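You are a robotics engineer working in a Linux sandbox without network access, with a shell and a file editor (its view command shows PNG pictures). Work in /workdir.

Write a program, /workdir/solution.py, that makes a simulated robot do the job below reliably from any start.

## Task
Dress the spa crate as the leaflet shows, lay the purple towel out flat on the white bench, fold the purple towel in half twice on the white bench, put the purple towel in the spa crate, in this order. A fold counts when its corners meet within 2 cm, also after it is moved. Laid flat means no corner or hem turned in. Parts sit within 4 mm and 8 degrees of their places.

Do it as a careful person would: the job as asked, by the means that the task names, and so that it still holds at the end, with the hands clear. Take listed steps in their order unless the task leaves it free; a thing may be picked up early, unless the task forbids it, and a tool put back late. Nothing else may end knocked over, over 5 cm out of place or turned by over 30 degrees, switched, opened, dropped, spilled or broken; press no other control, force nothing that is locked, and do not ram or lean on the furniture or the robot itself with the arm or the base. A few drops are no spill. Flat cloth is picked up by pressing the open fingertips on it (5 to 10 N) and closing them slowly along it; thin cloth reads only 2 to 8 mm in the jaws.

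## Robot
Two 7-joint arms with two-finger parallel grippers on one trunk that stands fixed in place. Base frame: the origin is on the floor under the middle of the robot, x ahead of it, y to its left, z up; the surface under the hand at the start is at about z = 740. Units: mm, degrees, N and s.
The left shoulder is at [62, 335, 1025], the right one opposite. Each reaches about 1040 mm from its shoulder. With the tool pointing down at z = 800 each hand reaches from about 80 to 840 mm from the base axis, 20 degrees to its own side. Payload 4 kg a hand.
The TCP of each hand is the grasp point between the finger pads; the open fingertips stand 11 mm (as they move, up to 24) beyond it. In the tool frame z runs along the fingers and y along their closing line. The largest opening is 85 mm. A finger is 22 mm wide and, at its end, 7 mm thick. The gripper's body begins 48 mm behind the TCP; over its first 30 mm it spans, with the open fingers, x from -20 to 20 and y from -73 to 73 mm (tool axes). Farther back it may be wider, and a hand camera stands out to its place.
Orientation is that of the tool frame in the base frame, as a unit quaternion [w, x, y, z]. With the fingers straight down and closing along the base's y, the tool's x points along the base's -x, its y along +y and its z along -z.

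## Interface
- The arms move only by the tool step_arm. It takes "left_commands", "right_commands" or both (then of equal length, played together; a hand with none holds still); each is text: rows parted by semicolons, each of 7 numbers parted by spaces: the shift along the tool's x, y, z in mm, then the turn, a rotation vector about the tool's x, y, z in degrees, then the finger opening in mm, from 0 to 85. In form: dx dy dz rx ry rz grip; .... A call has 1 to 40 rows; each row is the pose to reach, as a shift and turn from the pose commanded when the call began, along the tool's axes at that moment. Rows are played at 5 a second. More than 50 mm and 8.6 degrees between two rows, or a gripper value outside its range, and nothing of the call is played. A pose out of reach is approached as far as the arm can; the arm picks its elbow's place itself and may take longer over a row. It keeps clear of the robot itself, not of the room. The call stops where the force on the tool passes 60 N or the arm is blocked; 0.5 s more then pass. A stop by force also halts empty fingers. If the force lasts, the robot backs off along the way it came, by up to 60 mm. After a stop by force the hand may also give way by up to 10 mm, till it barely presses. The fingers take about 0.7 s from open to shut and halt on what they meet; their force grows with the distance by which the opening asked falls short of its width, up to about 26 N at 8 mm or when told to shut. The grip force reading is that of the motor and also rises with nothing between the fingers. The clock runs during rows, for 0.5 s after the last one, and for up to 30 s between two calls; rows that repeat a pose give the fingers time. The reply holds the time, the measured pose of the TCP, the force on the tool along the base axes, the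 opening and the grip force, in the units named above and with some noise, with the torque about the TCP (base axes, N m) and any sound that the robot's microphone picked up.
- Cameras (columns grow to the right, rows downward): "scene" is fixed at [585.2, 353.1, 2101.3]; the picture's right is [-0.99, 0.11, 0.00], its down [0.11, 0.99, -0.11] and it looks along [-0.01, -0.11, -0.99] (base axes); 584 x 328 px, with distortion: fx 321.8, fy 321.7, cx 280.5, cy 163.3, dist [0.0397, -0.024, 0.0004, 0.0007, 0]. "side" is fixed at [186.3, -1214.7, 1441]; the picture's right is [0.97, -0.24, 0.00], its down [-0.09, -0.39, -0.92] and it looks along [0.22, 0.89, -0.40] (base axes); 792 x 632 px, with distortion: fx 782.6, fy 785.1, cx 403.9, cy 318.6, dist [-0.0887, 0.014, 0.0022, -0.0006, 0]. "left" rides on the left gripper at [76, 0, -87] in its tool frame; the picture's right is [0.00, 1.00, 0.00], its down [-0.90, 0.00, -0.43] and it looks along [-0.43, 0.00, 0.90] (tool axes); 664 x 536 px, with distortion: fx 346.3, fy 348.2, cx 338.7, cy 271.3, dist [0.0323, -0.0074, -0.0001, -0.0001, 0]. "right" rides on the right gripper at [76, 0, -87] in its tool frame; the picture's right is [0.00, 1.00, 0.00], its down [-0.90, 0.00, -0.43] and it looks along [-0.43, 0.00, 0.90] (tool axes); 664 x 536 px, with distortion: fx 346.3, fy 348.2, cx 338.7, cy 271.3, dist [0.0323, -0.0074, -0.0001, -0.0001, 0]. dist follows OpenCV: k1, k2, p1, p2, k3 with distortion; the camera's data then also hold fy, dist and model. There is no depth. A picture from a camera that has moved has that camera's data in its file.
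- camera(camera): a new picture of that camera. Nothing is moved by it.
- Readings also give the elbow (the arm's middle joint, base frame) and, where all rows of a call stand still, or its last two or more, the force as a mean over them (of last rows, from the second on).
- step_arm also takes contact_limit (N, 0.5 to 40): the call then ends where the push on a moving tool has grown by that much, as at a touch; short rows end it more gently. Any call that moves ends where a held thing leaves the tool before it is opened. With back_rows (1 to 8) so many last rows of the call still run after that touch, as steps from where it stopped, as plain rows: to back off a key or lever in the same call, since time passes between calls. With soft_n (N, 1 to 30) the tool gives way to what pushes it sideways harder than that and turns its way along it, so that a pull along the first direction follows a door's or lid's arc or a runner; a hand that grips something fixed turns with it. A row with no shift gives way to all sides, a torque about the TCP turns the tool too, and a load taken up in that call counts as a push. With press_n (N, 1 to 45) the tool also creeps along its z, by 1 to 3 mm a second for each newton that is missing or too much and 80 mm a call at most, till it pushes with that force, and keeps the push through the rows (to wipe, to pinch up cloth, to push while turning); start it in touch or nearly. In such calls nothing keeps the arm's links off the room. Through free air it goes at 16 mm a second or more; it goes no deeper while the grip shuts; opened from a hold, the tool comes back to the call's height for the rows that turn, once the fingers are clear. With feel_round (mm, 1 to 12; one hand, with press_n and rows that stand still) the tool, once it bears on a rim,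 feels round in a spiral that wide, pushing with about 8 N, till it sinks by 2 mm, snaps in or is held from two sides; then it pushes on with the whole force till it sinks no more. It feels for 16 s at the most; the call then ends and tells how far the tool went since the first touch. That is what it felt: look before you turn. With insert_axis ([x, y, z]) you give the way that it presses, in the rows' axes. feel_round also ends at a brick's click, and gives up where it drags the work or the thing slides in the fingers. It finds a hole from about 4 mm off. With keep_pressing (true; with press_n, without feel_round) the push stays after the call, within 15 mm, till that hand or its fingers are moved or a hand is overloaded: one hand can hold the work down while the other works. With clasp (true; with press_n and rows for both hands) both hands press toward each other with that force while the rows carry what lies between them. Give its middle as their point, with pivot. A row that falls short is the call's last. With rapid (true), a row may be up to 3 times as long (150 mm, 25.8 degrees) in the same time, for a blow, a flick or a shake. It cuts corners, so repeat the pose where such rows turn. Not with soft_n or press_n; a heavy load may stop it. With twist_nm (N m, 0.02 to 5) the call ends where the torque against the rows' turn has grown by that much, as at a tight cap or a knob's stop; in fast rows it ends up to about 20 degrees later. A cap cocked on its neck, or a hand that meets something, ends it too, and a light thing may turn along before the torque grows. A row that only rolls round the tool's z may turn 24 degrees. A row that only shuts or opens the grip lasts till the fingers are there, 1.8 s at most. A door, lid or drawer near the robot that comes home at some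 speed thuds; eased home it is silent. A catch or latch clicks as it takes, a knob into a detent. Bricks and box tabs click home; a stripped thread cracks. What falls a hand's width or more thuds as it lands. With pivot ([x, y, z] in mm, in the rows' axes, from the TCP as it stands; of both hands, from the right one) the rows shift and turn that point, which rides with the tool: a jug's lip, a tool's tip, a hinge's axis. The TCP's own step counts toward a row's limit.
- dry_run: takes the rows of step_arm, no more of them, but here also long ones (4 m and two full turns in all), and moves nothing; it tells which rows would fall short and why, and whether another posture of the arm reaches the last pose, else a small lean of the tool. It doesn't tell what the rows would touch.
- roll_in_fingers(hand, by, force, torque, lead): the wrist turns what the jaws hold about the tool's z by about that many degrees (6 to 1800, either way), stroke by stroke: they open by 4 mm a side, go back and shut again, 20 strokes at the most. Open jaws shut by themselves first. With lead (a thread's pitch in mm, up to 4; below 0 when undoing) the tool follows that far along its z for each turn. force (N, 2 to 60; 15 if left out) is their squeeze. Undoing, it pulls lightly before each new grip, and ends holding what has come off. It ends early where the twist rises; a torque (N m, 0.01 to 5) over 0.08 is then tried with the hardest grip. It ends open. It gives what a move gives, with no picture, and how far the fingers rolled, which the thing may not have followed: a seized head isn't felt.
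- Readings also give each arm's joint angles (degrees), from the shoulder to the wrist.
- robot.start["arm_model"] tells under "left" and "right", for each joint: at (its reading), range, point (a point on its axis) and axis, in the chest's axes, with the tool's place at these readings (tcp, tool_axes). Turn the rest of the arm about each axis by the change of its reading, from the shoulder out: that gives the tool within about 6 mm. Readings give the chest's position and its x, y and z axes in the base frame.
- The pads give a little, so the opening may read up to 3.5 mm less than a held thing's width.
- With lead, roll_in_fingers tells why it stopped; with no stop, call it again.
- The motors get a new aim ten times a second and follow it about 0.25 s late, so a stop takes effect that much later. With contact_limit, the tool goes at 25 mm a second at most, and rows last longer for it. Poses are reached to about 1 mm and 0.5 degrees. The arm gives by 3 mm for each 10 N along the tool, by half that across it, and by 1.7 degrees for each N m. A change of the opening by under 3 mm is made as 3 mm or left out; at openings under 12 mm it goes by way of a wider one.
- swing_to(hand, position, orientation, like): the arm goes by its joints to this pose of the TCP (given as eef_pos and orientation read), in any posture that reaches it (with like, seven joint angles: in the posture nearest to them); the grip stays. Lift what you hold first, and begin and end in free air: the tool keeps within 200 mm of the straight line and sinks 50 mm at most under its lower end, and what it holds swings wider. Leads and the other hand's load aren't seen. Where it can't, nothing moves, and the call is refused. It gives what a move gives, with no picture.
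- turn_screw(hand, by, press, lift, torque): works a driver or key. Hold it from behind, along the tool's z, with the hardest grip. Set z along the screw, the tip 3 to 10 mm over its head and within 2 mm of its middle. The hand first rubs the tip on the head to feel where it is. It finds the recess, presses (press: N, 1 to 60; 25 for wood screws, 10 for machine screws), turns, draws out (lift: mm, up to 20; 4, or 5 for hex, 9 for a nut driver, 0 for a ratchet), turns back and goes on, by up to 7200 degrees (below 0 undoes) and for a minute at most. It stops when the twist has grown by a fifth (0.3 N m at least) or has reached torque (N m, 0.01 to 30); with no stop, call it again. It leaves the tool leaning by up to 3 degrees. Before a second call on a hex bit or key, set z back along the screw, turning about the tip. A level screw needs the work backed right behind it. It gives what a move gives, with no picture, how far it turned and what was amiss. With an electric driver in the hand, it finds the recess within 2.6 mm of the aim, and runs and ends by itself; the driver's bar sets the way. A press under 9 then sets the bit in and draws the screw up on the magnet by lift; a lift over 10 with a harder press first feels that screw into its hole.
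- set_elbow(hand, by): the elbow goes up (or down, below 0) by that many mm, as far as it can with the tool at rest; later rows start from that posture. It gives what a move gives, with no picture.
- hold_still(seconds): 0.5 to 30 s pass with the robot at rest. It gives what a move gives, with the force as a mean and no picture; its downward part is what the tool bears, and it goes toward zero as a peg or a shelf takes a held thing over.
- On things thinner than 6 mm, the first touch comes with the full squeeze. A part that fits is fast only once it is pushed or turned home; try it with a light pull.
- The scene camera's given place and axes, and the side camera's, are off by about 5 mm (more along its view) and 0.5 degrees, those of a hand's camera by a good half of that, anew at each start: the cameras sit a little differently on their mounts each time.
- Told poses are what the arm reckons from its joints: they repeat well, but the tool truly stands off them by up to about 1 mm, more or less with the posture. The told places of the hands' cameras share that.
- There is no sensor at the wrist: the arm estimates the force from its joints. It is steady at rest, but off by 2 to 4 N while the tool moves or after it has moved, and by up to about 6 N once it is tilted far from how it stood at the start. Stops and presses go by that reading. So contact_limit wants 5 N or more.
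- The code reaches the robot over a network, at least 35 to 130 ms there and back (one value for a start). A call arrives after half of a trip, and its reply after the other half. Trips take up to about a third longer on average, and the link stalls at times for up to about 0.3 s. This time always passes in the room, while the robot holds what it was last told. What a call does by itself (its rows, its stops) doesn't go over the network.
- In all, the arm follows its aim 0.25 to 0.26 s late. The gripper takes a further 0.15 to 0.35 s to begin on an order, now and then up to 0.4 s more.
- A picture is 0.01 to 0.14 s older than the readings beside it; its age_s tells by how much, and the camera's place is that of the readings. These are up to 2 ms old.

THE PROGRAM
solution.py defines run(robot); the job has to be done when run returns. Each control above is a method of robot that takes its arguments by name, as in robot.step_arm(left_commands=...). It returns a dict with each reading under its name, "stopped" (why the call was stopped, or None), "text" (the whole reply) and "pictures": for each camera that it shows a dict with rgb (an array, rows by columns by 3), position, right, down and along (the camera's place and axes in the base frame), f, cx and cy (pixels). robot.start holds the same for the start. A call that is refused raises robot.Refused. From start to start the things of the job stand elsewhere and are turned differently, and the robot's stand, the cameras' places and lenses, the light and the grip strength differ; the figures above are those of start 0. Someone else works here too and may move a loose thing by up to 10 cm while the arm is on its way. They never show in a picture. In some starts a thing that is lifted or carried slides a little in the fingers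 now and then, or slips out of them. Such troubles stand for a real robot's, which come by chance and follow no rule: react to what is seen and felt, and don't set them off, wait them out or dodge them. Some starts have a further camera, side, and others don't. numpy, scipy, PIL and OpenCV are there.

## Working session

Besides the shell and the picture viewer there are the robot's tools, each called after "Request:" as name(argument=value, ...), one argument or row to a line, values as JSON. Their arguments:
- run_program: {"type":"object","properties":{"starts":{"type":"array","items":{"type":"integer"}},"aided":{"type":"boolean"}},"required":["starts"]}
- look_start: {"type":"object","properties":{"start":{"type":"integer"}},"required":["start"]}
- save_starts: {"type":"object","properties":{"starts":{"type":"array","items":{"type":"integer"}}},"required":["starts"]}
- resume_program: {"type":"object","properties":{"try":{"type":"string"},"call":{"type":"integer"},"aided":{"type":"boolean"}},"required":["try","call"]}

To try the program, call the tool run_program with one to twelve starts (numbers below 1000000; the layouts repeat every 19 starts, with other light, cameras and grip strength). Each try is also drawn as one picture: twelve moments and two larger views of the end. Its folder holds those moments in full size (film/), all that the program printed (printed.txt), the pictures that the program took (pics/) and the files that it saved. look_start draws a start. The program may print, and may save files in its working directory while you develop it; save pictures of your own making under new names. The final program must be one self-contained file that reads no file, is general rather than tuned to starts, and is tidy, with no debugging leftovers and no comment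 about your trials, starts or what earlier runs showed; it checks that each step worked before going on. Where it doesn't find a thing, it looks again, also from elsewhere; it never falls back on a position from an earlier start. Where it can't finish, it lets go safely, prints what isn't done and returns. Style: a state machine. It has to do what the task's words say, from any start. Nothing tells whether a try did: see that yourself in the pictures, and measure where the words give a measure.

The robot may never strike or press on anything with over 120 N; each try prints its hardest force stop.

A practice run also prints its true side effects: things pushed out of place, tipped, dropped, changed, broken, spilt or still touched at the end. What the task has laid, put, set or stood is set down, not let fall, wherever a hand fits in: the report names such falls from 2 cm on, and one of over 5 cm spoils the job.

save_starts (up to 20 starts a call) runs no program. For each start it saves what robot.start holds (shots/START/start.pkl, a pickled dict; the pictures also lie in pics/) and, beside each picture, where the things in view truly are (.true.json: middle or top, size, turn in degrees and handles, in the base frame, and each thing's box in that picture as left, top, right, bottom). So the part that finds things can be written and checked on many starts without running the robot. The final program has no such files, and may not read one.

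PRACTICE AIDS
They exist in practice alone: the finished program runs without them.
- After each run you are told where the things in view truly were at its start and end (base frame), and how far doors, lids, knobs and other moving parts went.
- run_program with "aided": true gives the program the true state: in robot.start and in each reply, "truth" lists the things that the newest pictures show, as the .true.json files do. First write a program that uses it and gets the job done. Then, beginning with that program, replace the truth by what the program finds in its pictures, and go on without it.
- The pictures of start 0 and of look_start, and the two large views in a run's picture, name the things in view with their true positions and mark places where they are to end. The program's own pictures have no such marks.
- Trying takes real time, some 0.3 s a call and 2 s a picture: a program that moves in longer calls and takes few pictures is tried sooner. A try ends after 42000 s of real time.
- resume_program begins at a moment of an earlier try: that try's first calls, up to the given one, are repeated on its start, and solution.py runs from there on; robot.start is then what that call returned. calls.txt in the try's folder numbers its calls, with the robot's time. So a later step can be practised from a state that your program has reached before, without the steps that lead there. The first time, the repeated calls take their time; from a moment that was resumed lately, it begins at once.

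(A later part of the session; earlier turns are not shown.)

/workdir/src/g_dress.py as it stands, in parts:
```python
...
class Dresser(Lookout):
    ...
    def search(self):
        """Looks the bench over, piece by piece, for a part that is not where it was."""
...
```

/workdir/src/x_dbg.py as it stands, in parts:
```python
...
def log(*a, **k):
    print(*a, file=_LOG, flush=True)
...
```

Request:
run_program(
  starts=[1,4,3,5,6,8,9,11,12,14,17,18],
  aided=true,
)

```text
start 1: the program ran to its end; ended at 750 s after 331 calls; force stops 0; side effects: none; picture: runs/025_start1/film.png
truly, at the start (base frame, mm): spa crate middle [498.0, 94.0, 758.0], turned 95.0 degrees; citrus lotion bottle middle [818.0, -87.0, 795.0], turned 10.0 degrees; bath salts jar middle [661.0, -314.0, 774.0], turned -65.0 degrees; guest soap middle [423.0, -134.0, 779.0], turned 36.0 degrees; red votive candle middle [723.0, -12.0, 765.0], turned 146.0 degrees; yellow clip bow middle [450.0, -218.0, 761.0], turned -7.0 degrees; purple towel middle [600.0, 444.0, 760.0], its own corners [[485.0, 409.0, 745.0], [581.0, 363.0, 746.0], [748.0, 367.0, 748.0], [516.0, 456.0, 783.0]], 28% lying open; white bench top [588.0, 190.0, 740.0], turned -90.0 degrees; spa crate top [496.0, 124.0, 745.0], turned 95.0 degrees; tulle frill middle [339.0, -638.0, 971.0]; tulle frill middle [337.0, -670.0, 975.0]; lilac gift bag back handle middle [545.0, -727.0, 1002.0], turned -91.0 degrees; lilac gift bag front handle middle [510.0, -736.0, 997.0], turned -89.0 degrees; fern gift bag back handle middle [317.0, -650.0, 1009.0], turned -90.0 degrees; peony gift bag back handle middle [472.0, -755.0, 1022.0], turned -92.0 degrees; bottle cap middle [442.0, -730.0, 914.0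], turned -80.0 degrees
truly, at the end (base frame, mm): spa crate middle [498.0, 94.0, 758.0], turned 95.0 degrees; citrus lotion bottle middle [818.0, -87.0, 795.0], turned 10.0 degrees; bath salts jar middle [661.0, -314.0, 774.0], turned -65.0 degrees; guest soap middle [423.0, -134.0, 779.0], turned 36.0 degrees; red votive candle middle [723.0, -12.0, 765.0], turned 146.0 degrees; yellow clip bow middle [450.0, -218.0, 761.0], turned -7.0 degrees; purple towel middle [502.0, 132.0, 759.0], its own corners [[397.0, 169.0, 748.0], [385.0, 171.0, 753.0], [389.0, 171.0, 759.0], [395.0, 154.0, 772.0]], 25% lying open; white bench top [588.0, 190.0, 740.0], turned -90.0 degrees; spa crate top [496.0, 124.0, 745.0], turned 95.0 degrees; tulle frill middle [339.0, -638.0, 971.0]; fern gift bag back handle middle [317.0, -650.0, 1009.0], turned -90.0 degrees; fern gift bag front handle middle [271.0, -655.0, 1003.0], turned -88.0 degrees; bottle cap middle [294.0, -616.0, 914.0], turned -83.0 degrees; tulle frill middle [337.0, -670.0, 975.0]; fern gift bow middle [253.0, -659.0, 986.0], turned -88.0 degrees; spa goods board middle [553.0, -172.0, 753.0], turned -94.0 degrees

start 4: the program ran to its end; ended at 757 s after 328 calls; force stops 0; side effects: none; picture: runs/025_start4/film.png
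truly, at the start (base frame, mm): spa crate middle [501.0, 67.0, 758.0], turned -89.0 degrees; citrus lotion bottle middle [596.0, -131.0, 803.0], turned 123.0 degrees; bath salts jar middle [412.0, -246.0, 774.0], turned 99.0 degrees; guest soap middle [803.0, -233.0, 774.0], turned -106.0 degrees; red votive candle middle [790.0, -160.0, 760.0], turned 89.0 degrees; yellow clip bow middle [766.0, -312.0, 753.0], turned 151.0 degrees; purple towel middle [608.0, 366.0, 762.0], its own corners [[510.0, 312.0, 746.0], [622.0, 290.0, 743.0], [737.0, 286.0, 746.0], [544.0, 382.0, 783.0]], 27% lying open; white bench top [588.0, 190.0, 740.0], turned -90.0 degrees; spa crate top [501.0, 37.0, 745.0], turned -89.0 degrees; tulle frill middle [339.0, -638.0, 971.0]; lilac gift bag back handle middle [545.0, -727.0, 1002.0], turned -91.0 degrees; fern gift bag back handle middle [317.0, -650.0, 1009.0], turned -90.0 degrees; tulle frill middle [337.0, -670.0, 975.0]; lilac gift bag front handle middle [510.0, -736.0, 997.0], turned -89.0 degrees; peony gift bag back handle middle [472.0, -755.0, 1022.0], turned -92.0 degrees; lilac gift bow middle [492.0, -754.0, 1000.0], turned -89.0 degrees
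truly, at the end (base frame, mm): spa crate middle [501.0, 67.0, 758.0], turned -89.0 degrees; citrus lotion bottle middle [596.0, -131.0, 803.0], turned 123.0 degrees; bath salts jar middle [412.0, -246.0, 774.0], turned 99.0 degrees; guest soap middle [803.0, -233.0, 774.0], turned -106.0 degrees; red votive candle middle [790.0, -160.0, 760.0], turned 89.0 degrees; yellow clip bow middle [766.0, -312.0, 753.0], turned 151.0 degrees; purple towel middle [490.0, 28.0, 761.0], its own corners [[604.0, -5.0, 755.0], [609.0, -21.0, 749.0], [590.0, -40.0, 748.0], [448.0, -60.0, 761.0]], 26% lying open; white bench top [588.0, 190.0, 740.0], turned -90.0 degrees; spa crate top [501.0, 37.0, 745.0], turned -89.0 degrees; spa goods board middle [638.0, -187.0, 753.0], turned -91.0 degrees; tulle frill middle [339.0, -638.0, 971.0]; fern gift bag back handle middle [317.0, -650.0, 1009.0], turned -90.0 degrees; fern gift bag front handle middle [271.0, -655.0, 1003.0], turned -88.0 degrees; bottle cap middle [294.0, -616.0, 914.0], turned -83.0 degrees; tulle frill middle [337.0, -670.0, 975.0]; fern gift bow middle [253.0, -659.0, 986.0], turned -88.0 degrees

start 3: the program ran to its end; ended at 745 s after 350 calls; force stops 0; side effects: none; picture: runs/025_start3/film.png
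truly, at the start (base frame, mm): spa crate middle [651.0, 79.0, 758.0], turned 90.0 degrees; citrus lotion bottle middle [755.0, -160.0, 795.0], turned 143.0 degrees; bath salts jar middle [494.0, -299.0, 763.0], turned 7.0 degrees; guest soap middle [390.0, 45.0, 774.0], turned -88.0 degrees; red votive candle middle [713.0, -283.0, 765.0], turned 96.0 degrees; yellow clip bow middle [446.0, -121.0, 761.0], turned -153.0 degrees; purple towel middle [633.0, 405.0, 759.0], its own corners [[519.0, 386.0, 745.0], [604.0, 336.0, 744.0], [734.0, 266.0, 743.0], [549.0, 428.0, 800.0]], 29% lying open; white bench top [588.0, 190.0, 740.0], turned -90.0 degrees; spa crate top [651.0, 109.0, 745.0], turned 90.0 degrees; spa goods board middle [492.0, -172.0, 753.0], turned -80.0 degrees
truly, at the end (base frame, mm): spa crate middle [651.0, 79.0, 758.0], turned 90.0 degrees; citrus lotion bottle middle [755.0, -160.0, 795.0], turned 143.0 degrees; bath salts jar middle [494.0, -299.0, 763.0], turned 7.0 degrees; guest soap middle [390.0, 45.0, 774.0], turned -88.0 degrees; red votive candle middle [713.0, -283.0, 765.0], turned 96.0 degrees; yellow clip bow middle [446.0, -121.0, 761.0], turned -153.0 degrees; purple towel middle [650.0, 113.0, 757.0], its own corners [[552.0, 178.0, 759.0], [561.0, 154.0, 770.0], [546.0, 172.0, 748.0], [541.0, 181.0, 751.0]], 26% lying open; white bench top [588.0, 190.0, 740.0], turned -90.0 degrees; spa crate top [651.0, 109.0, 745.0], turned 90.0 degrees; tulle frill middle [339.0, -638.0, 971.0]; fern gift bag back handle middle [317.0, -650.0, 1009.0], turned -90.0 degrees; spa crate leaflet middle [902.0, 210.0, 873.0], turned -90.0 degrees; fern gift bag front handle middle [271.0, -655.0, 1003.0], turned -88.0 degrees; bottle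 cap middle [294.0, -616.0, 914.0], turned -83.0 degrees; tulle frill middle [338.0, -669.0, 975.0]; fern gift bow middle [253.0, -659.0, 986.0], turned -88.0 degrees

start 5: the program ran to its end; ended at 716 s after 366 calls; force stops 0; side effects: none; picture: runs/025_start5/film.png
truly, at the start (base frame, mm): spa crate middle [538.0, 99.0, 758.0], turned -170.0 degrees; citrus lotion bottle middle [817.0, -119.0, 795.0], turned -86.0 degrees; bath salts jar middle [507.0, -303.0, 774.0], turned -117.0 degrees; guest soap middle [748.0, -211.0, 753.0], turned 119.0 degrees; red votive candle middle [599.0, -242.0, 773.0], turned 50.0 degrees; yellow clip bow middle [410.0, -170.0, 753.0], turned -28.0 degrees; purple towel middle [524.0, 422.0, 761.0], its own corners [[434.0, 364.0, 745.0], [543.0, 347.0, 746.0], [653.0, 344.0, 746.0], [454.0, 388.0, 809.0]], 27% lying open; white bench top [588.0, 190.0, 740.0], turned -90.0 degrees; spa crate top [508.0, 94.0, 745.0], turned -170.0 degrees; spa goods board middle [574.0, -174.0, 753.0], turned -90.0 degrees; spa crate leaflet middle [842.0, 230.0, 873.0], turned -88.0 degrees
truly, at the end (base frame, mm): spa crate middle [538.0, 99.0, 758.0], turned -170.0 degrees; citrus lotion bottle middle [817.0, -119.0, 795.0], turned -86.0 degrees; bath salts jar middle [507.0, -303.0, 774.0], turned -117.0 degrees; guest soap middle [748.0, -211.0, 753.0], turned 119.0 degrees; red votive candle middle [599.0, -242.0, 773.0], turned 50.0 degrees; yellow clip bow middle [410.0, -170.0, 753.0], turned -28.0 degrees; purple towel middle [500.0, 96.0, 757.0], its own corners [[475.0, -1.0, 766.0], [476.0, -16.0, 762.0], [455.0, -17.0, 757.0], [443.0, -20.0, 748.0]], 28% lying open; white bench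 top [588.0, 190.0, 740.0], turned -90.0 degrees; spa crate top [508.0, 94.0, 745.0], turned -170.0 degrees; spa goods board middle [574.0, -174.0, 753.0], turned -90.0 degrees; tulle frill middle [339.0, -638.0, 971.0]; fern gift bag back handle middle [317.0, -650.0, 1009.0], turned -90.0 degrees; fern gift bag front handle middle [271.0, -655.0, 1003.0], turned -88.0 degrees; bottle cap middle [294.0, -616.0, 914.0], turned -83.0 degrees; tulle frill middle [338.0, -669.0, 975.0]; fern gift bow middle [253.0, -659.0, 986.0], turned -88.0 degrees

start 6: the program ran to its end; ended at 718 s after 394 calls; force stops 0; side effects: none; picture: runs/025_start6/film.png
truly, at the start (base frame, mm): spa crate middle [567.0, 72.0, 758.0], turned 86.0 degrees; citrus lotion bottle middle [577.0, -231.0, 803.0], turned 145.0 degrees; bath salts jar middle [707.0, -215.0, 782.0], turned -74.0 degrees; guest soap middle [717.0, -339.0, 774.0], turned 52.0 degrees; red votive candle middle [496.0, -279.0, 765.0], turned -77.0 degrees; yellow clip bow middle [828.0, -115.0, 753.0], turned 54.0 degrees; purple towel middle [601.0, 453.0, 761.0], its own corners [[499.0, 402.0, 745.0], [607.0, 373.0, 747.0], [726.0, 360.0, 747.0], [523.0, 429.0, 789.0]], 28% lying open; white bench top [588.0, 190.0, 740.0], turned -90.0 degrees; spa crate top [570.0, 102.0, 745.0], turned 86.0 degrees; tulle frill middle [339.0, -638.0, 971.0]; tulle frill middle [338.0, -669.0, 975.0]; fern gift bag back handle middle [317.0, -650.0, 1009.0], turned -90.0 degrees; lilac gift bag back handle middle [545.0, -727.0, 1002.0], turned -91.0 degrees; peony gift bag back handle middle [472.0, -755.0, 1022.0], turned -92.0 degrees; lilac gift bag front handle middle [510.0, -736.0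, 997.0], turned -89.0 degrees; lilac gift bow middle [492.0, -754.0, 1000.0], turned -89.0 degrees
truly, at the end (base frame, mm): spa crate middle [567.0, 72.0, 758.0], turned 86.0 degrees; citrus lotion bottle middle [577.0, -231.0, 803.0], turned 145.0 degrees; bath salts jar middle [707.0, -215.0, 782.0], turned -74.0 degrees; guest soap middle [717.0, -339.0, 774.0], turned 52.0 degrees; red votive candle middle [496.0, -279.0, 765.0], turned -77.0 degrees; yellow clip bow middle [828.0, -115.0, 753.0], turned 54.0 degrees; purple towel middle [571.0, 111.0, 758.0], its own corners [[487.0, 169.0, 768.0], [472.0, 167.0, 761.0], [491.0, 179.0, 754.0], [468.0, 176.0, 751.0]], 26% lying open; white bench top [588.0, 190.0, 740.0], turned -90.0 degrees; spa crate top [570.0, 102.0, 745.0], turned 86.0 degrees; tulle frill middle [339.0, -638.0, 971.0]; fern gift bag back handle middle [317.0, -650.0, 1009.0], turned -90.0 degrees; fern gift bag front handle middle [271.0, -655.0, 1003.0], turned -88.0 degrees; bottle cap middle [294.0, -616.0, 914.0], turned -83.0 degrees; tulle frill middle [338.0, -669.0, 975.0]; fern gift bow middle [253.0, -659.0, 986.0], turned -88.0 degrees; clear cap middle [300.0, -691.0, 934.0], turned -85.0 degrees

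start 8: the program ran to its end; ended at 647 s after 348 calls; force stops 0; side effects: none; picture: runs/025_start8/film.png
truly, at the start (base frame, mm): spa crate middle [499.0, 97.0, 758.0], turned -168.0 degrees; citrus lotion bottle middle [772.0, -220.0, 795.0], turned -117.0 degrees; bath salts jar middle [371.0, -160.0, 774.0], turned -128.0 degrees; guest soap middle [643.0, -95.0, 774.0], turned -12.0 degrees; red votive candle middle [587.0, -321.0, 760.0], turned -7.0 degrees; yellow clip bow middle [669.0, -173.0, 761.0], turned 85.0 degrees; purple towel middle [621.0, 445.0, 760.0], its own corners [[511.0, 452.0, 743.0], [581.0, 376.0, 747.0], [682.0, 303.0, 743.0], [550.0, 483.0, 803.0]], 26% lying open; white bench top [588.0, 190.0, 740.0], turned -90.0 degrees; spa crate top [469.0, 91.0, 745.0], turned -168.0 degrees; tulle frill middle [339.0, -638.0, 971.0]; lilac gift bag back handle middle [545.0, -727.0, 1002.0], turned -91.0 degrees; lilac gift bag front handle middle [510.0, -736.0, 997.0], turned -89.0 degrees; tulle frill middle [337.0, -670.0, 975.0]; fern gift bag back handle middle [317.0, -650.0, 1009.0], turned -90.0 degrees; peony gift bag back handle middle [472.0, -755.0, 1022.0], turned -92.0 degrees; lilac gift bow middle [492.0, -754.0, 1000.0], turned -89.0 degrees
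truly, at the end (base frame, mm): spa crate middle [499.0, 97.0, 758.0], turned -168.0 degrees; citrus lotion bottle middle [772.0, -220.0, 795.0], turned -117.0 degrees; bath salts jar middle [371.0, -160.0, 774.0], turned -128.0 degrees; guest soap middle [643.0, -95.0, 774.0], turned -12.0 degrees; red votive candle middle [587.0, -321.0, 760.0], turned -7.0 degrees; yellow clip bow middle [669.0, -173.0, 761.0], turned 85.0 degrees; purple towel middle [456.0, 90.0, 760.0], its own corners [[431.0, -12.0, 770.0], [428.0, 4.0, 780.0], [403.0, -3.0, 759.0], [413.0, -24.0, 756.0]], 26% lying open; white bench top [588.0, 190.0, 740.0], turned -90.0 degrees; spa crate top [469.0, 91.0, 745.0], turned -168.0 degrees; spa goods board middle [583.0, -204.0, 753.0], turned -99.0 degrees; tulle frill middle [339.0, -638.0, 971.0]; fern gift bag back handle middle [317.0, -650.0, 1009.0], turned -90.0 degrees; fern gift bag front handle middle [271.0, -655.0, 1003.0], turned -88.0 degrees; tulle frill middle [337.0, -670.0, 975.0]; fern gift bow middle [253.0, -659.0, 986.0], turned -88.0 degrees; lilac gift bag back handle middle [545.0, -727.0, 1002.0], turned -91.0 degrees

start 9: the program ran to its end; ended at 720 s after 354 calls; force stops 0; side effects: none; picture: runs/025_start9/film.png
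truly, at the start (base frame, mm): spa crate middle [583.0, 104.0, 758.0], turned -162.0 degrees; citrus lotion bottle middle [582.0, -335.0, 795.0], turned 45.0 degrees; bath salts jar middle [307.0, -133.0, 774.0], turned 136.0 degrees; guest soap middle [487.0, -143.0, 782.0], turned 59.0 degrees; red votive candle middle [796.0, -135.0, 765.0], turned 148.0 degrees; yellow clip bow middle [658.0, -160.0, 761.0], turned -77.0 degrees; purple towel middle [612.0, 439.0, 762.0], its own corners [[518.0, 379.0, 745.0], [625.0, 362.0, 745.0], [746.0, 364.0, 743.0], [544.0, 397.0, 800.0]], 26% lying open; white bench top [588.0, 190.0, 740.0], turned -90.0 degrees; spa crate top [554.0, 95.0, 745.0], turned -162.0 degrees; spa goods board middle [588.0, -163.0, 753.0], turned -91.0 degrees
truly, at the end (base frame, mm): spa crate middle [583.0, 104.0, 758.0], turned -162.0 degrees; citrus lotion bottle middle [582.0, -335.0, 795.0], turned 45.0 degrees; bath salts jar middle [307.0, -133.0, 774.0], turned 136.0 degrees; guest soap middle [487.0, -143.0, 782.0], turned 59.0 degrees; red votive candle middle [796.0, -135.0, 765.0], turned 148.0 degrees; yellow clip bow middle [658.0, -160.0, 761.0], turned -77.0 degrees; purple towel middle [546.0, 99.0, 760.0], its own corners [[512.0, 12.0, 772.0], [525.0, -10.0, 757.0], [521.0, -11.0, 752.0], [507.0, -7.0, 748.0]], 25% lying open; white bench top [588.0, 190.0, 740.0], turned -90.0 degrees; spa crate top [554.0, 95.0, 745.0], turned -162.0 degrees; spa goods board middle [588.0, -163.0, 753.0], turned -91.0 degrees; tulle frill middle [339.0, -638.0, 971.0]; fern gift bag back handle middle [317.0, -650.0, 1009.0], turned -90.0 degrees; fern gift bag front handle middle [271.0, -655.0, 1003.0], turned -88.0 degrees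; tulle frill middle [337.0, -670.0, 975.0]; fern gift bow middle [253.0, -659.0, 986.0], turned -88.0 degrees; lilac gift bag back handle middle [545.0, -727.0, 1002.0], turned -91.0 degrees

start 11: the program ran to its end; ended at 735 s after 299 calls; force stops 0; side effects: guest towel is still touched; picture: runs/025_start11/film.png
truly, at the start (base frame, mm): spa crate middle [596.0, 105.0, 758.0], turned -180.0 degrees; citrus lotion bottle middle [809.0, -254.0, 795.0], turned -109.0 degrees; bath salts jar middle [656.0, -223.0, 782.0], turned -93.0 degrees; guest soap middle [506.0, -350.0, 774.0], turned 148.0 degrees; red votive candle middle [557.0, -243.0, 773.0], turned -154.0 degrees; yellow clip bow middle [588.0, -139.0, 761.0], turned -178.0 degrees; purple towel middle [640.0, 449.0, 762.0], its own corners [[521.0, 425.0, 746.0], [608.0, 371.0, 747.0], [755.0, 327.0, 747.0], [558.0, 469.0, 798.0]], 26% lying open; white bench top [588.0, 190.0, 740.0], turned -90.0 degrees; spa crate top [566.0, 105.0, 745.0], turned -180.0 degrees; spa goods board middle [578.0, -179.0, 753.0], turned -93.0 degrees; spa crate leaflet middle [876.0, 78.0, 873.0], turned -97.0 degrees
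truly, at the end (base frame, mm): spa crate middle [596.0, 105.0, 758.0], turned -180.0 degrees; citrus lotion bottle middle [809.0, -254.0, 795.0], turned -109.0 degrees; bath salts jar middle [656.0, -223.0, 782.0], turned -93.0 degrees; guest soap middle [506.0, -350.0, 774.0], turned 148.0 degrees; red votive candle middle [557.0, -243.0, 773.0], turned -154.0 degrees; yellow clip bow middle [588.0, -139.0, 761.0], turned -178.0 degrees; purple towel middle [528.0, 390.0, 1203.0], its own corners [[496.0, 381.0, 1391.0], [495.0, 379.0, 1395.0], [567.0, 393.0, 1016.0], [539.0, 354.0, 1023.0]], 8% lying open; white bench top [588.0, 190.0, 740.0], turned -90.0 degrees; spa crate top [566.0, 105.0, 745.0], turned -180.0 degrees

start 12: the program ran to its end; ended at 742 s after 298 calls; force stops 0; side effects: none; picture: runs/025_start12/film.png
truly, at the start (base frame, mm): spa crate middle [474.0, 116.0, 758.0], turned 59.0 degrees; citrus lotion bottle middle [769.0, -174.0, 795.0], turned 90.0 degrees; bath salts jar middle [677.0, -153.0, 763.0], turned 117.0 degrees; guest soap middle [593.0, -124.0, 782.0], turned 52.0 degrees; red votive candle middle [479.0, -295.0, 769.0], turned -53.0 degrees; yellow clip bow middle [382.0, -235.0, 758.0], turned 96.0 degrees; purple towel middle [629.0, 426.0, 762.0], its own corners [[527.0, 391.0, 743.0], [626.0, 349.0, 743.0], [750.0, 329.0, 748.0], [553.0, 424.0, 796.0]], 27% lying open; white bench top [588.0, 190.0, 740.0], turned -90.0 degrees; spa crate top [490.0, 142.0, 745.0], turned 59.0 degrees; tulle frill middle [339.0, -638.0, 971.0]; lilac gift bag back handle middle [545.0, -727.0, 1002.0], turned -91.0 degrees; tulle frill middle [337.0, -670.0, 975.0]; lilac gift bag front handle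 middle [510.0, -736.0, 997.0], turned -89.0 degrees; fern gift bag back handle middle [317.0, -650.0, 1009.0], turned -90.0 degrees; peony gift bag back handle middle [472.0, -755.0, 1022.0], turned -92.0 degrees; lilac gift bow middle [492.0, -754.0, 1000.0], turned -89.0 degrees
truly, at the end (base frame, mm): spa crate middle [474.0, 116.0, 758.0], turned 59.0 degrees; citrus lotion bottle middle [769.0, -174.0, 795.0], turned 90.0 degrees; bath salts jar middle [677.0, -153.0, 763.0], turned 117.0 degrees; guest soap middle [593.0, -124.0, 782.0], turned 52.0 degrees; red votive candle middle [479.0, -295.0, 769.0], turned -53.0 degrees; yellow clip bow middle [382.0, -235.0, 758.0], turned 96.0 degrees; purple towel middle [481.0, 525.0, 748.0], its own corners [[515.0, 648.0, 766.0], [383.0, 747.0, 743.0], [333.0, 340.0, 753.0], [605.0, 317.0, 743.0]], 80% lying open; white bench top [588.0, 190.0, 740.0], turned -90.0 degrees; spa crate top [490.0, 142.0, 745.0], turned 59.0 degrees

start 14: the program ran to its end; ended at 705 s after 361 calls; force stops 0; side effects: none; picture: runs/025_start14/film.png
truly, at the start (base frame, mm): spa crate middle [576.0, 109.0, 758.0], turned -113.0 degrees; citrus lotion bottle middle [344.0, -47.0, 795.0], turned 90.0 degrees; bath salts jar middle [626.0, -197.0, 782.0], turned -70.0 degrees; guest soap middle [528.0, -132.0, 782.0], turned 77.0 degrees; red votive candle middle [829.0, -180.0, 765.0], turned -45.0 degrees; yellow clip bow middle [418.0, -224.0, 753.0], turned 14.0 degrees; purple towel middle [558.0, 421.0, 761.0], its own corners [[448.0, 383.0, 745.0], [545.0, 341.0, 745.0], [692.0, 325.0, 743.0], [469.0, 436.0, 799.0]], 27% lying open; white bench top [588.0, 190.0, 740.0],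 turned -90.0 degrees; spa crate top [564.0, 81.0, 745.0], turned -113.0 degrees; spa goods board middle [583.0, -180.0, 753.0], turned -90.0 degrees
truly, at the end (base frame, mm): spa crate middle [576.0, 109.0, 758.0], turned -113.0 degrees; citrus lotion bottle middle [344.0, -47.0, 795.0], turned 90.0 degrees; bath salts jar middle [626.0, -197.0, 782.0], turned -70.0 degrees; guest soap middle [528.0, -132.0, 782.0], turned 77.0 degrees; red votive candle middle [829.0, -180.0, 765.0], turned -45.0 degrees; yellow clip bow middle [418.0, -224.0, 753.0], turned 14.0 degrees; purple towel middle [555.0, 88.0, 762.0], its own corners [[643.0, 1.0, 761.0], [641.0, -9.0, 751.0], [627.0, -9.0, 748.0], [503.0, 33.0, 749.0]], 25% lying open; white bench top [588.0, 190.0, 740.0], turned -90.0 degrees; spa crate top [564.0, 81.0, 745.0], turned -113.0 degrees; spa goods board middle [583.0, -180.0, 753.0], turned -90.0 degrees; tulle frill middle [339.0, -638.0, 971.0]; fern gift bag back handle middle [317.0, -650.0, 1009.0], turned -90.0 degrees; fern gift bag front handle middle [271.0, -655.0, 1003.0], turned -88.0 degrees; bottle cap middle [294.0, -616.0, 914.0], turned -83.0 degrees; tulle frill middle [338.0, -669.0, 975.0]; fern gift bow middle [253.0, -659.0, 986.0], turned -88.0 degrees

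start 17: the program ran to its end; ended at 727 s after 380 calls; force stops 0; side effects: none; picture: runs/025_start17/film.png
truly, at the start (base frame, mm): spa crate middle [592.0, 72.0, 758.0], turned 89.0 degrees; citrus lotion bottle middle [807.0, -184.0, 795.0], turned 47.0 degrees; bath salts jar middle [726.0, -138.0, 774.0], turned -45.0 degrees; guest soap middle [579.0, -128.0, 782.0], turned 123.0 degrees; red votive candle middle [706.0, -337.0, 765.0], turned 149.0 degrees; yellow clip bow middle [377.0, -81.0, 758.0], turned 6.0 degrees; purple towel middle [591.0, 449.0, 761.0], its own corners [[490.0, 392.0, 745.0], [599.0, 368.0, 745.0], [707.0, 364.0, 747.0], [517.0, 434.0, 781.0]], 28% lying open; white bench top [588.0, 190.0, 740.0], turned -90.0 degrees; spa crate top [593.0, 102.0, 745.0], turned 89.0 degrees; spa goods board middle [498.0, -165.0, 753.0], turned -98.0 degrees
truly, at the end (base frame, mm): spa crate middle [592.0, 72.0, 758.0], turned 89.0 degrees; citrus lotion bottle middle [807.0, -184.0, 795.0], turned 47.0 degrees; bath salts jar middle [726.0, -138.0, 774.0], turned -45.0 degrees; guest soap middle [579.0, -128.0, 782.0], turned 123.0 degrees; red votive candle middle [706.0, -337.0, 765.0], turned 149.0 degrees; yellow clip bow middle [377.0, -81.0, 758.0], turned 6.0 degrees; purple towel middle [601.0, 118.0, 759.0], its own corners [[499.0, 155.0, 752.0], [506.0, 151.0, 769.0], [500.0, 166.0, 748.0], [508.0, 174.0, 752.0]], 26% lying open; white bench top [588.0, 190.0, 740.0], turned -90.0 degrees; spa crate top [593.0, 102.0, 745.0], turned 89.0 degrees; tulle frill middle [339.0, -638.0, 971.0]; fern gift bag back handle middle [317.0, -650.0, 1009.0], turned -90.0 degrees; fern gift bag front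 handle middle [271.0, -655.0, 1003.0], turned -88.0 degrees; tulle frill middle [338.0, -669.0, 975.0]; fern gift bow middle [253.0, -659.0, 986.0], turned -88.0 degrees; spa crate leaflet middle [892.0, 164.0, 873.0], turned -88.0 degrees; lilac gift bag back handle middle [545.0, -727.0, 1002.0], turned -91.0 degrees

start 18: the program ran to its end; ended at 730 s after 350 calls; force stops 0; side effects: none; picture: runs/025_start18/film.png
truly, at the start (base frame, mm): spa crate middle [646.0, 136.0, 758.0], turned 0.0 degrees; citrus lotion bottle middle [642.0, -56.0, 760.0], turned 116.0 degrees; bath salts jar middle [809.0, -111.0, 774.0], turned 173.0 degrees; guest soap middle [548.0, -180.0, 782.0], turned 20.0 degrees; red votive candle middle [705.0, -73.0, 765.0], turned -69.0 degrees; yellow clip bow middle [350.0, -134.0, 758.0], turned -124.0 degrees; purple towel middle [592.0, 451.0, 761.0], its own corners [[486.0, 412.0, 745.0], [587.0, 375.0, 744.0], [684.0, 346.0, 746.0], [519.0, 468.0, 790.0]], 26% lying open; white bench top [588.0, 190.0, 740.0], turned -90.0 degrees; spa crate top [676.0, 136.0, 745.0], turned 0.0 degrees; spa goods board middle [477.0, -121.0, 753.0], turned -83.0 degrees
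truly, at the end (base frame, mm): spa crate middle [646.0, 136.0, 758.0], turned 0.0 degrees; citrus lotion bottle middle [642.0, -56.0, 760.0], turned 116.0 degrees; bath salts jar middle [809.0, -111.0, 774.0], turned 173.0 degrees; guest soap middle [548.0, -180.0, 782.0], turned 20.0 degrees; red votive candle middle [705.0, -73.0, 765.0], turned -69.0 degrees; yellow clip bow middle [350.0, -134.0, 758.0], turned -124.0 degrees; purple towel middle [686.0, 129.0, 759.0], its own corners [[729.0, 230.0, 749.0], [719.0, 221.0, 748.0], [737.0, 231.0, 762.0], [729.0, 250.0, 748.0]], 26% lying open; white bench top [588.0, 190.0, 740.0], turned -90.0 degrees; spa crate top [676.0, 136.0, 745.0], turned 0.0 degrees; spa crate leaflet middle [902.0, 210.0, 873.0], turned -90.0 degrees; tulle frill middle [339.0, -638.0, 971.0]; fern gift bag back handle middle [317.0, -650.0, 1009.0], turned -90.0 degrees; fern gift bag front handle middle [271.0, -655.0, 1003.0], turned -88.0 degrees; bottle cap middle [294.0, -616.0, 914.0], turned -83.0 degrees; tulle frill middle [337.0, -670.0, 975.0]; fern gift bow middle [253.0, -659.0, 986.0], turned -88.0 degrees
```

```bash
cd /workdir && cat work/s1.py | head -40; sed -n 1,60p runs/025_start1/log.txt | cut -c1-220
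```

```text
import re,sys,glob,numpy as np
# per fold-1 / adjust: top corner relative to the tip at each stage
for s in sys.argv[2:]:
    prev='';st={};tag=''
    for l in open('/workdir/runs/%s_start%s/log.txt'%(sys.argv[1],s)):
        l=l.strip(); m=re.match(r'(\w+) #\d+ t=',l)
        if m: prev=m.group(1); st={}; tag='F1'
        if l.startswith('ADJ1'): tag='A'+l[7:].replace(' high ','h')
        if l.startswith('stage') and prev in('fold_lengthwise',): st[l.split()[1]]=re.findall(r'(\w)#(\d+) o(\S+) f(\S+) (\S+) (\S+)',l)
        m=re.search(r'STRIP far (\S+) near (\S+)',l)
        if m and len(st)==4:
            for k in (0,1): print(s,st['held'][k][0],'#'+st['goal'][k][1],'o'+st['goal'][k][2],*[st[n][k][4] for n in('held','goal','open')],'f'+st['goal'][k][3],'bot',st['goal'][k][5],'=>',m.group(1+k))
            st={}
start #0 t=0 real=0  
    crate [10, 12, 15] err [-0.3 -0. ] share 665/697 mount [-1.6 -0.5  0.8]
    crate [18, 20, 22] err [0.4 0.6] share 732/768 mount [ 0.  -2.4 -3.4]
    pose [26, 24, 18] soap err [ 0.5 -0.6  0.2] dz 23 dx 10 True BAD
  see #31 a0.279 box [180. 277.] doubt inf [] T 485,409,5 581,363,6 748,367,8 516,456,43 open 0.28 top 56
hang #31 t=80 real=247  
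  pinch #36 ['l [707. 378.] c2@43 lean 0/0 m-2'] [(13, 8.8)] [6.1]
catch #39 t=99 real=445  
    lowest #44 [557. 426. 933.] err [-4. -7.  9.]
lay_out #47 t=128 real=702  
  lay at [305. 451.] -7
  release #50 [('l', array([330., 660., 750.]), 4.5, array([0., 1., 3.])), ('r', array([281., 242., 744.]), 3.2, array([-2., -0.,  3.]))]
  see #57 a0.524 box [232. 462.] doubt 2.1 ['c0@5', 'c3@1'] T 255,222,6 201,352,3 304,664,3 501,517,6 open 0.53 top 32
spread #57 t=156 real=944  
  lay at [333. 528.] -7
  pinch #64 ['l [459. 529.] c3@44 lean 0/0 m-4', 'r [257. 262.] c0@40 lean 0/0 m-4'] [(9, 3.9), (6, 3.7)] [4.8, 4.5]
  release #67 [('l', array([355., 705., 749.]), 4.8, array([0., 1., 0.])), ('r', array([311., 351., 747.]), 4.5, array([-1.,  2.,  2.]))]
    #70 step_arm  ['out of reach', 'leant'] ['the right wrist leant on something, up to 7 N'] ('r', [288.2, 351.5, 908.2], [-0.7, 0.0, -1.0], 52.8)
    #71 step_arm  ['out of reach'] [] ('r', [287.6, 351.4, 910.4], [-1.4, -0.6, 0.4], 52.8)
    #72 swing_to right
  see #78 a0.932 box [285. 419.] doubt 0.6 ['c1@3', 'c2@1'] T 282,339,20 541,313,3 567,727,3 301,728,3 open 0.94 top 26
spread #78 t=202 real=1219  
  lay at [333. 528.] -7
  pinch #85 ['l [530. 703.] c2@44 lean 0/0 m-4', 'r [508. 340.] c1@43 lean 30/0 m-12'] [(7, 4.1), (4, 3.6)] [4.5, 4.0]
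  release #88 [('l', array([355., 713., 746.]), 4.5, array([ 1., -0.,  1.])), ('r', array([312., 342., 750.]), 4.0, array([-1.,  2.,  4.]))]
  see #95 a1.014 box [284. 422.] doubt 0.3 ['c0@1', 'c3@1'] T 544,292,3 272,330,12 322,736,11 596,707,3 open 1.00 top 14
fold_lengthwise #95 t=250 real=1433  
TUNE 48 16
  pinch #103 ['l [355. 713.] c2@40 lean -5/0 m-11', 'r [308. 348.] c1@40 lean 10/0 m-4'] [(9, 2.9), (6, 3.9)] [4.5, 4.0]
    stage held l#104 o4.5 f0 (-0,20,13) (236,24,-26) r#105 o4.0 f-0 (-0,-20,18) (238,-24,-26)
    square #107 shift [-3.  1.] err [[2.0, 1.0]]
    square #108 shift [ 1. -3.] err [[4.0, -2.0]]
    stage goal l#110 o4.5 f4 (-1,21,13) (24,12,-5) r#111 o3.5 f1 (-4,-23,13) (22,-35,-10)
  release #111 [('l', array([565., 698., 748.]), 4.5, array([-2., -0.,  4.])), ('r', array([524., 332., 753.]), 3.5, array([-1.,  0.,  1.]))]
    stage open l#113 o48.3 f3 (13,17,5) (22,12,-5) r#114 o48.3 f2 (18,-21,3) (22,-36,-10)
    stage gone l#116 o48.3 f1 (16,15,5) (24,10,-5) r#117 o48.3 f-1 (20,-21,3) (22,-36,-10)
  see #124 a0.524 box [146. 430.] STRIP far -9,+5 near -2,-16 z [ 3. 13. 16.  3.]
fold_across #124 t=293 real=1645  
    close [126, 128]
unfold1 #128 t=299 real=1661  
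  pinch #135 ['l [543. 691.] c2@44 lean 0/0 m-3', 'r [507. 337.] c1@44 lean 30/0 m-9'] [(4, 0.5), (0, 0.1)] [4.5, 3.5]
  release #136 [('l', array([331., 714., 744.]), 4.5, array([-0.,  1.,  3.])), ('r', array([295., 359., 747.]), 3.5, array([-1.,  0.,  0.]))]
  see #143 a0.956 box [285. 418.] doubt 0.8 ['c1@3', 'c2@3'] T 525,300,3 256,336,4 299,739,10 460,641,8 open 0.94 top 24
spread #143 t=335 real=1835  
  lay at [333. 528.] -7
  pinch #150 ['l [334. 718.] c2@40 lean -5/0 m-9', 'r [295. 351.] c1@42 lean 10/0 m-6'] [(7, 3.2), (5, 4.0)] [4.8, 4.5]
  release #153 [('l', array([356., 713., 746.]), 4.8, array([1., 1., 2.])), ('r', array([310., 342., 747.]), 4.5, array([-0.,  2., -0.]))]
  see #160 a0.996 box [284. 419.] doubt 0.3 ['c0@2', 'c3@1'] T 546,287,3 276,327,4 327,730,9 598,702,3 open 0.99 top 9
fold_lengthwise #160 t=382 real=2241  
TUNE 31 16
    #168 step_arm row 2 (left hand): the held thing left the ['left the tool'] [] ('l', [358.8, 703.4, 792.5], [-0.8, 1.0, 0.0], 0.0) ('r', [313.2, 337.0, 792.5], [-2.0, 1.2, -0.1], 4.5)
  pinch #168 ['l [361. 705.] c2@42 lean -5/0 m-6', 'r [314. 342.] c1@41 lean 10/0 m-4'] [(8, 3.9), (5, 3.9)] [0.0, 4.5]
    stage held l#169 o0.0 f0 (-33,21,-22) (238,25,-26) r#170 o4.5 f-0 (-12,-11,-14) (234,-25,-26)
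  LOST at ['line 2273, in fold_lengthwise', 'line 2268, in staged', 'line 1972, in fold_lengthwise', 'line 1781, in carry', 'line 1769, in check_hold'] [0.0, 4.5]
  release #171 [('l', array([505., 687., 814.]), 0.0, array([-2.,  2.,  2.]))]
  release #177 [('r', array([331., 442., 759.]), 4.5, array([0., 0., 0.]))]
  see #185 a0.449 box [261. 265.] doubt inf [] T 452,429,17 313,447,3 316,552,6 581,588,3 open 0.45 top 59
hang #185 t=433 real=2566  
  pinch #190 ['l [535. 367.] c0@103 lean 0/0 m-1'] [(16, 8.6)] [6.4]
catch #192 t=449 real=2718  
```

```bash
cd /workdir && cat > work/s5.py <<'E'
import re,sys,numpy as np
rows=[]
for s in sys.argv[2:]:
    prev='';st={};tune='';sq=[]
    for l in open('/workdir/runs/%s_start%s/log.txt'%(sys.argv[1],s)):
        l=l.strip(); m=re.match(r'(\w+) #\d+ t=',l)
        if m: prev=m.group(1); st={}; sq=[]; tune='adj' if prev=='adjust1' else ''
        if l.startswith('TUNE'): tune=l[5:]
        if l.startswith('square'): sq.append(re.sub(r'\.0|[\[\] ]','',l.split('err')[-1]))
        if l.startswith('stage') and prev in('fold_lengthwise','adjust1'): st[l.split()[1]]=re.findall(r'(\w)#(\d+) o(\S+) f(\S+) (\S+) (\S+)',l)
        if l.startswith('LOST') and prev in('fold_lengthwise','adjust1'): rows.append((tune,s,'LOST',l[-20:]))
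        m=re.search(r'STRIP far (\S+) near (\S+)',l)
        if m and len(st)==4:
            for k in (0,1): rows.append((tune,s,st['held'][k][0],'o'+st['goal'][k][2],*[st[n][k][4] for n in('held','goal','gone')],'f'+st['goal'][k][3],'bot',st['gone'][k][5],'=>',m.group(1+k)))
            st={}
for r in sorted(rows,key=lambda r:r[0]): print(*r)
E
python3 work/s5.py 025 1 4 3 5 6 8 9 11 12 14 17 18
```

```text
31 16 1 LOST ck_hold'] [0.0, 4.5]
31 16 4 LOST ck_hold'] [4.0, 0.0]
31 16 5 l o4.1 (-2,23,-1) (-1,22,-1) (39,19,6) f6 bot (39,11,-7) => -0,+8
31 16 5 r o3.2 (-15,-7,-12) (-17,-5,-8) (40,-13,-8) f7 bot (20,-35,-14) => +20,-22
31 16 6 l o3.6 (-2,12,-4) (-1,14,-4) (31,17,8) f4 bot (33,11,-6) => -2,+6
31 16 6 r o3.3 (-12,-9,-14) (-16,-1,-3) (37,-16,4) f4 bot (31,-35,-8) => +5,-19
31 16 8 l o4.4 (-7,16,-11) (-12,14,-4) (41,21,1) f7 bot (33,10,-9) => +8,+11
31 16 8 r o3.3 (-1,-21,-4) (1,-19,-8) (41,-18,-1) f3 bot (23,-33,-12) => +18,-14
31 16 14 l o4.3 (-25,15,-1) (-23,16,3) (33,22,-0) f7 bot (36,12,-7) => -2,+10
31 16 14 r o4.3 (-1,-22,-2) (-0,-22,-6) (41,-11,3) f3 bot (33,-31,-10) => +8,-19
31 28 4 LOST ck_hold'] [3.3, 0.7]
31 28 3 l o4.5 (-1,23,-1) (-1,23,-0) (38,21,4) f5 bot (30,9,-8) => +9,+11
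31 28 3 r o3.2 (-16,-13,-11) (-16,-11,-5) (72,-15,-9) f5 bot (35,-35,-10) => +38,-17
31 28 5 l o4.8 (-16,12,-8) (-16,14,4) (35,24,-0) f7 bot (37,11,-7) => -1,+13
31 28 5 r o4.1 (-2,-22,-4) (1,-22,-8) (67,-9,-3) f5 bot (42,-26,-12) => +27,-15
31 28 8 l o4.4 (-9,22,-1) (-9,20,-2) (43,19,1) f9 bot (34,8,-10) => +9,+11
31 28 8 r o4.0 (-1,-22,-3) (1,-21,-5) (44,-21,-1) f3 bot (30,-34,-12) => +14,-13
31 28 11 LOST ck_hold'] [3.6, 0.0]
31 28 14 LOST ck_hold'] [0.0, 4.7]
31 28 17 LOST ck_hold'] [4.0, 0.0]
31 28 18 l o4.8 (-2,21,-1) (-3,20,-1) (43,20,1) f4 bot (32,11,-8) => +11,+9
31 28 18 r o4.5 (-10,-10,-9) (-8,-11,-9) (48,-20,-2) f5 bot (25,-37,-13) => +23,-17
48 16 1 l o4.5 (-0,20,13) (-1,21,13) (16,15,5) f4 bot (24,10,-5) => -9,+5
48 16 1 r o3.5 (-0,-20,18) (-4,-23,13) (20,-21,3) f1 bot (22,-36,-10) => -2,-16
48 16 4 l o3.6 (2,15,28) (-3,9,31) (37,19,-3) f3 bot (37,6,-6) => -0,+13
48 16 4 r o5.0 (-1,-11,11) (-3,-14,7) (40,-17,-4) f5 bot (20,-33,-10) => +20,-16
48 16 3 l o5.1 (1,12,20) (-6,12,20) (33,19,-5) f5 bot (25,11,-7) => +8,+8
48 16 3 r o4.5 (-3,-22,1) (-1,-22,-6) (44,-23,6) f1 bot (23,-31,-9) => +22,-8
48 16 5 l o4.3 (0,11,21) (-6,9,21) (19,21,5) f3 bot (26,11,-7) => -7,+10
48 16 5 r o6.0 (-1,-13,-3) (-0,-12,-7) (37,-16,6) f2 bot (25,-34,-11) => +12,-18
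48 16 6 l o2.6 (0,23,14) (-4,22,19) (19,23,2) f1 bot (26,10,-5) => -7,+13
48 16 6 r o3.6 (-0,-13,23) (-5,-19,19) (22,-20,1) f4 bot (19,-39,-10) => +3,-19
48 16 14 l o4.7 (-2,20,4) (-2,19,4) (33,20,10) f5 bot (29,8,-6) => +4,+12
48 16 14 r o4.3 (-2,-22,-2) (-3,-20,-6) (40,-22,-2) f3 bot (18,-36,-11) => +22,-14
48 16 17 l o4.3 (-2,21,3) (-2,21,4) (34,20,3) f2 bot (22,12,-7) => +12,+8
48 16 17 r o4.0 (-2,-21,2) (-1,-20,-4) (43,-21,1) f3 bot (20,-29,-9) => +23,-8
48 28 1 l o3.5 (0,16,16) (-2,17,15) (35,20,-1) f2 bot (27,11,-5) => +8,+9
48 28 1 r o2.9 (-0,-11,15) (-7,-13,13) (48,-9,-9) f2 bot (21,-37,-9) => +27,-27
48 28 4 l o3.3 (2,22,18) (-2,19,20) (20,19,0) f2 bot (28,4,-6) => -6,+16
48 28 4 r o4.3 (-1,-13,9) (-5,-14,7) (63,-16,-9) f5 bot (30,-34,-9) => +35,-15
48 28 3 l o4.8 (-1,20,0) (-1,19,4) (38,19,2) f4 bot (28,11,-8) => +10,+7
48 28 3 r o4.5 (-1,-19,1) (0,-19,-3) (39,-19,2) f4 bot (20,-35,-9) => +19,-16
48 28 6 l o4.3 (-2,19,1) (-2,18,0) (32,18,8) f3 bot (25,9,-6) => +8,+9
48 28 6 r o4.0 (-1,-15,6) (-2,-16,3) (42,-17,4) f4 bot (23,-35,-9) => +19,-17
48 28 8 l o4.8 (0,7,13) (-2,5,12) (38,20,4) f4 bot (31,11,-7) => +8,+8
48 28 8 r o5.3 (-1,-15,-3) (1,-15,-5) (35,-16,8) f2 bot (19,-35,-11) => +16,-18
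48 28 9 l o2.8 (-0,19,12) (-2,18,13) (16,20,7) f7 bot (24,8,-7) => -8,+13
48 28 9 r o3.2 (0,-20,17) (-7,-23,12) (23,-20,-1) f4 bot (21,-33,-9) => +3,-13
48 28 14 l o3.7 (-0,12,24) (-4,12,24) (24,17,-1) f8 bot (21,13,-9) => +3,+4
48 28 14 r o4.7 (-2,-21,-3) (0,-22,-4) (41,-24,2) f1 bot (22,-33,-10) => +19,-8
48 28 17 l o4.3 (-1,18,22) (-5,13,26) (18,21,2) f5 bot (18,10,-6) => +1,+11
48 28 17 r o4.0 (-4,-25,1) (-1,-24,-6) (47,-21,-4) f5 bot (18,-33,-10) => +29,-10
adj 3 LOST ck_hold'] [4.0, 0.0]
adj 5 l o4.8 (-1,12,19) (-4,12,19) (31,17,15) f4 bot (30,13,-5) => +1,+4
adj 5 r o4.3 (-0,-19,-3) (-1,-18,5) (37,-27,-7) f3 bot (33,-35,-12) => +4,-8
adj 6 l o3.6 (-0,16,31) (-5,16,30) (34,7,6) f1 bot (30,4,-4) => +4,+3
adj 6 r o4.0 (1,-9,24) (-11,2,22) (39,-38,-1) f4 bot (39,-38,-9) => +0,+0
adj 6 l o4.3 (-1,20,21) (-6,21,21) (20,20,4) f8 bot (19,15,-8) => +1,+5
adj 6 r o4.0 (1,-22,-1) (-2,-21,7) (25,-21,2) f4 bot (29,-39,-8) => -4,-18
adj 8 l o3.3 (1,21,24) (-4,19,25) (36,20,1) f9 bot (29,12,-9) => +7,+8
adj 8 r o4.4 (-1,-11,20) (-12,-2,21) (34,-24,7) f2 bot (28,-36,-9) => +6,-12
adj 9 l o6.8 (7,21,14) (-4,12,21) (30,17,9) f9 bot (33,12,-7) => -3,+5
adj 9 r o4.0 (0,-19,18) (-12,-10,20) (35,-24,-3) f4 bot (39,-17,-8) => -4,+7
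adj 9 l o7.6 (8,25,16) (4,25,15) (30,25,5) f7 bot (35,21,-6) => -5,+5
adj 9 r o4.0 (1,-17,-0) (-1,-16,5) (31,-28,-2) f3 bot (26,-35,-3) => +5,-7
adj 14 l o4.0 (0,17,24) (-5,16,24) (31,15,7) f3 bot (38,-3,-6) => -7,+18
adj 14 r o3.7 (-0,-0,16) (-4,5,13) (38,-29,-3) f7 bot (28,-42,-13) => +9,-13
adj 17 l o3.6 (-1,17,33) (-7,18,33) (34,23,2) f3 bot (32,13,-5) => +2,+10
adj 17 r o3.6 (0,-19,10) (-5,-16,16) (48,-25,-9) f5 bot (23,-36,-9) => +26,-11
adj 17 l o3.6 (-1,13,31) (-7,14,31) (31,21,3) f3 bot (31,13,-6) => -0,+8
adj 17 r o3.6 (2,-22,-8) (2,-23,-1) (36,-26,-6) f5 bot (28,-37,-10) => +9,-11
adj 18 l o4.8 (5,16,12) (-6,15,13) (31,20,-1) f7 bot (32,12,-11) => -1,+8
adj 18 r o3.5 (-0,-18,13) (-9,-13,17) (23,-26,2) f4 bot (14,-34,-9) => +9,-8
adj 18 l o4.8 (3,23,5) (2,21,8) (20,19,4) f1 bot (29,11,-6) => -10,+8
adj 18 r o3.8 (0,-20,15) (-9,-14,18) (24,-25,4) f3 bot (14,-39,-9) => +10,-14
```

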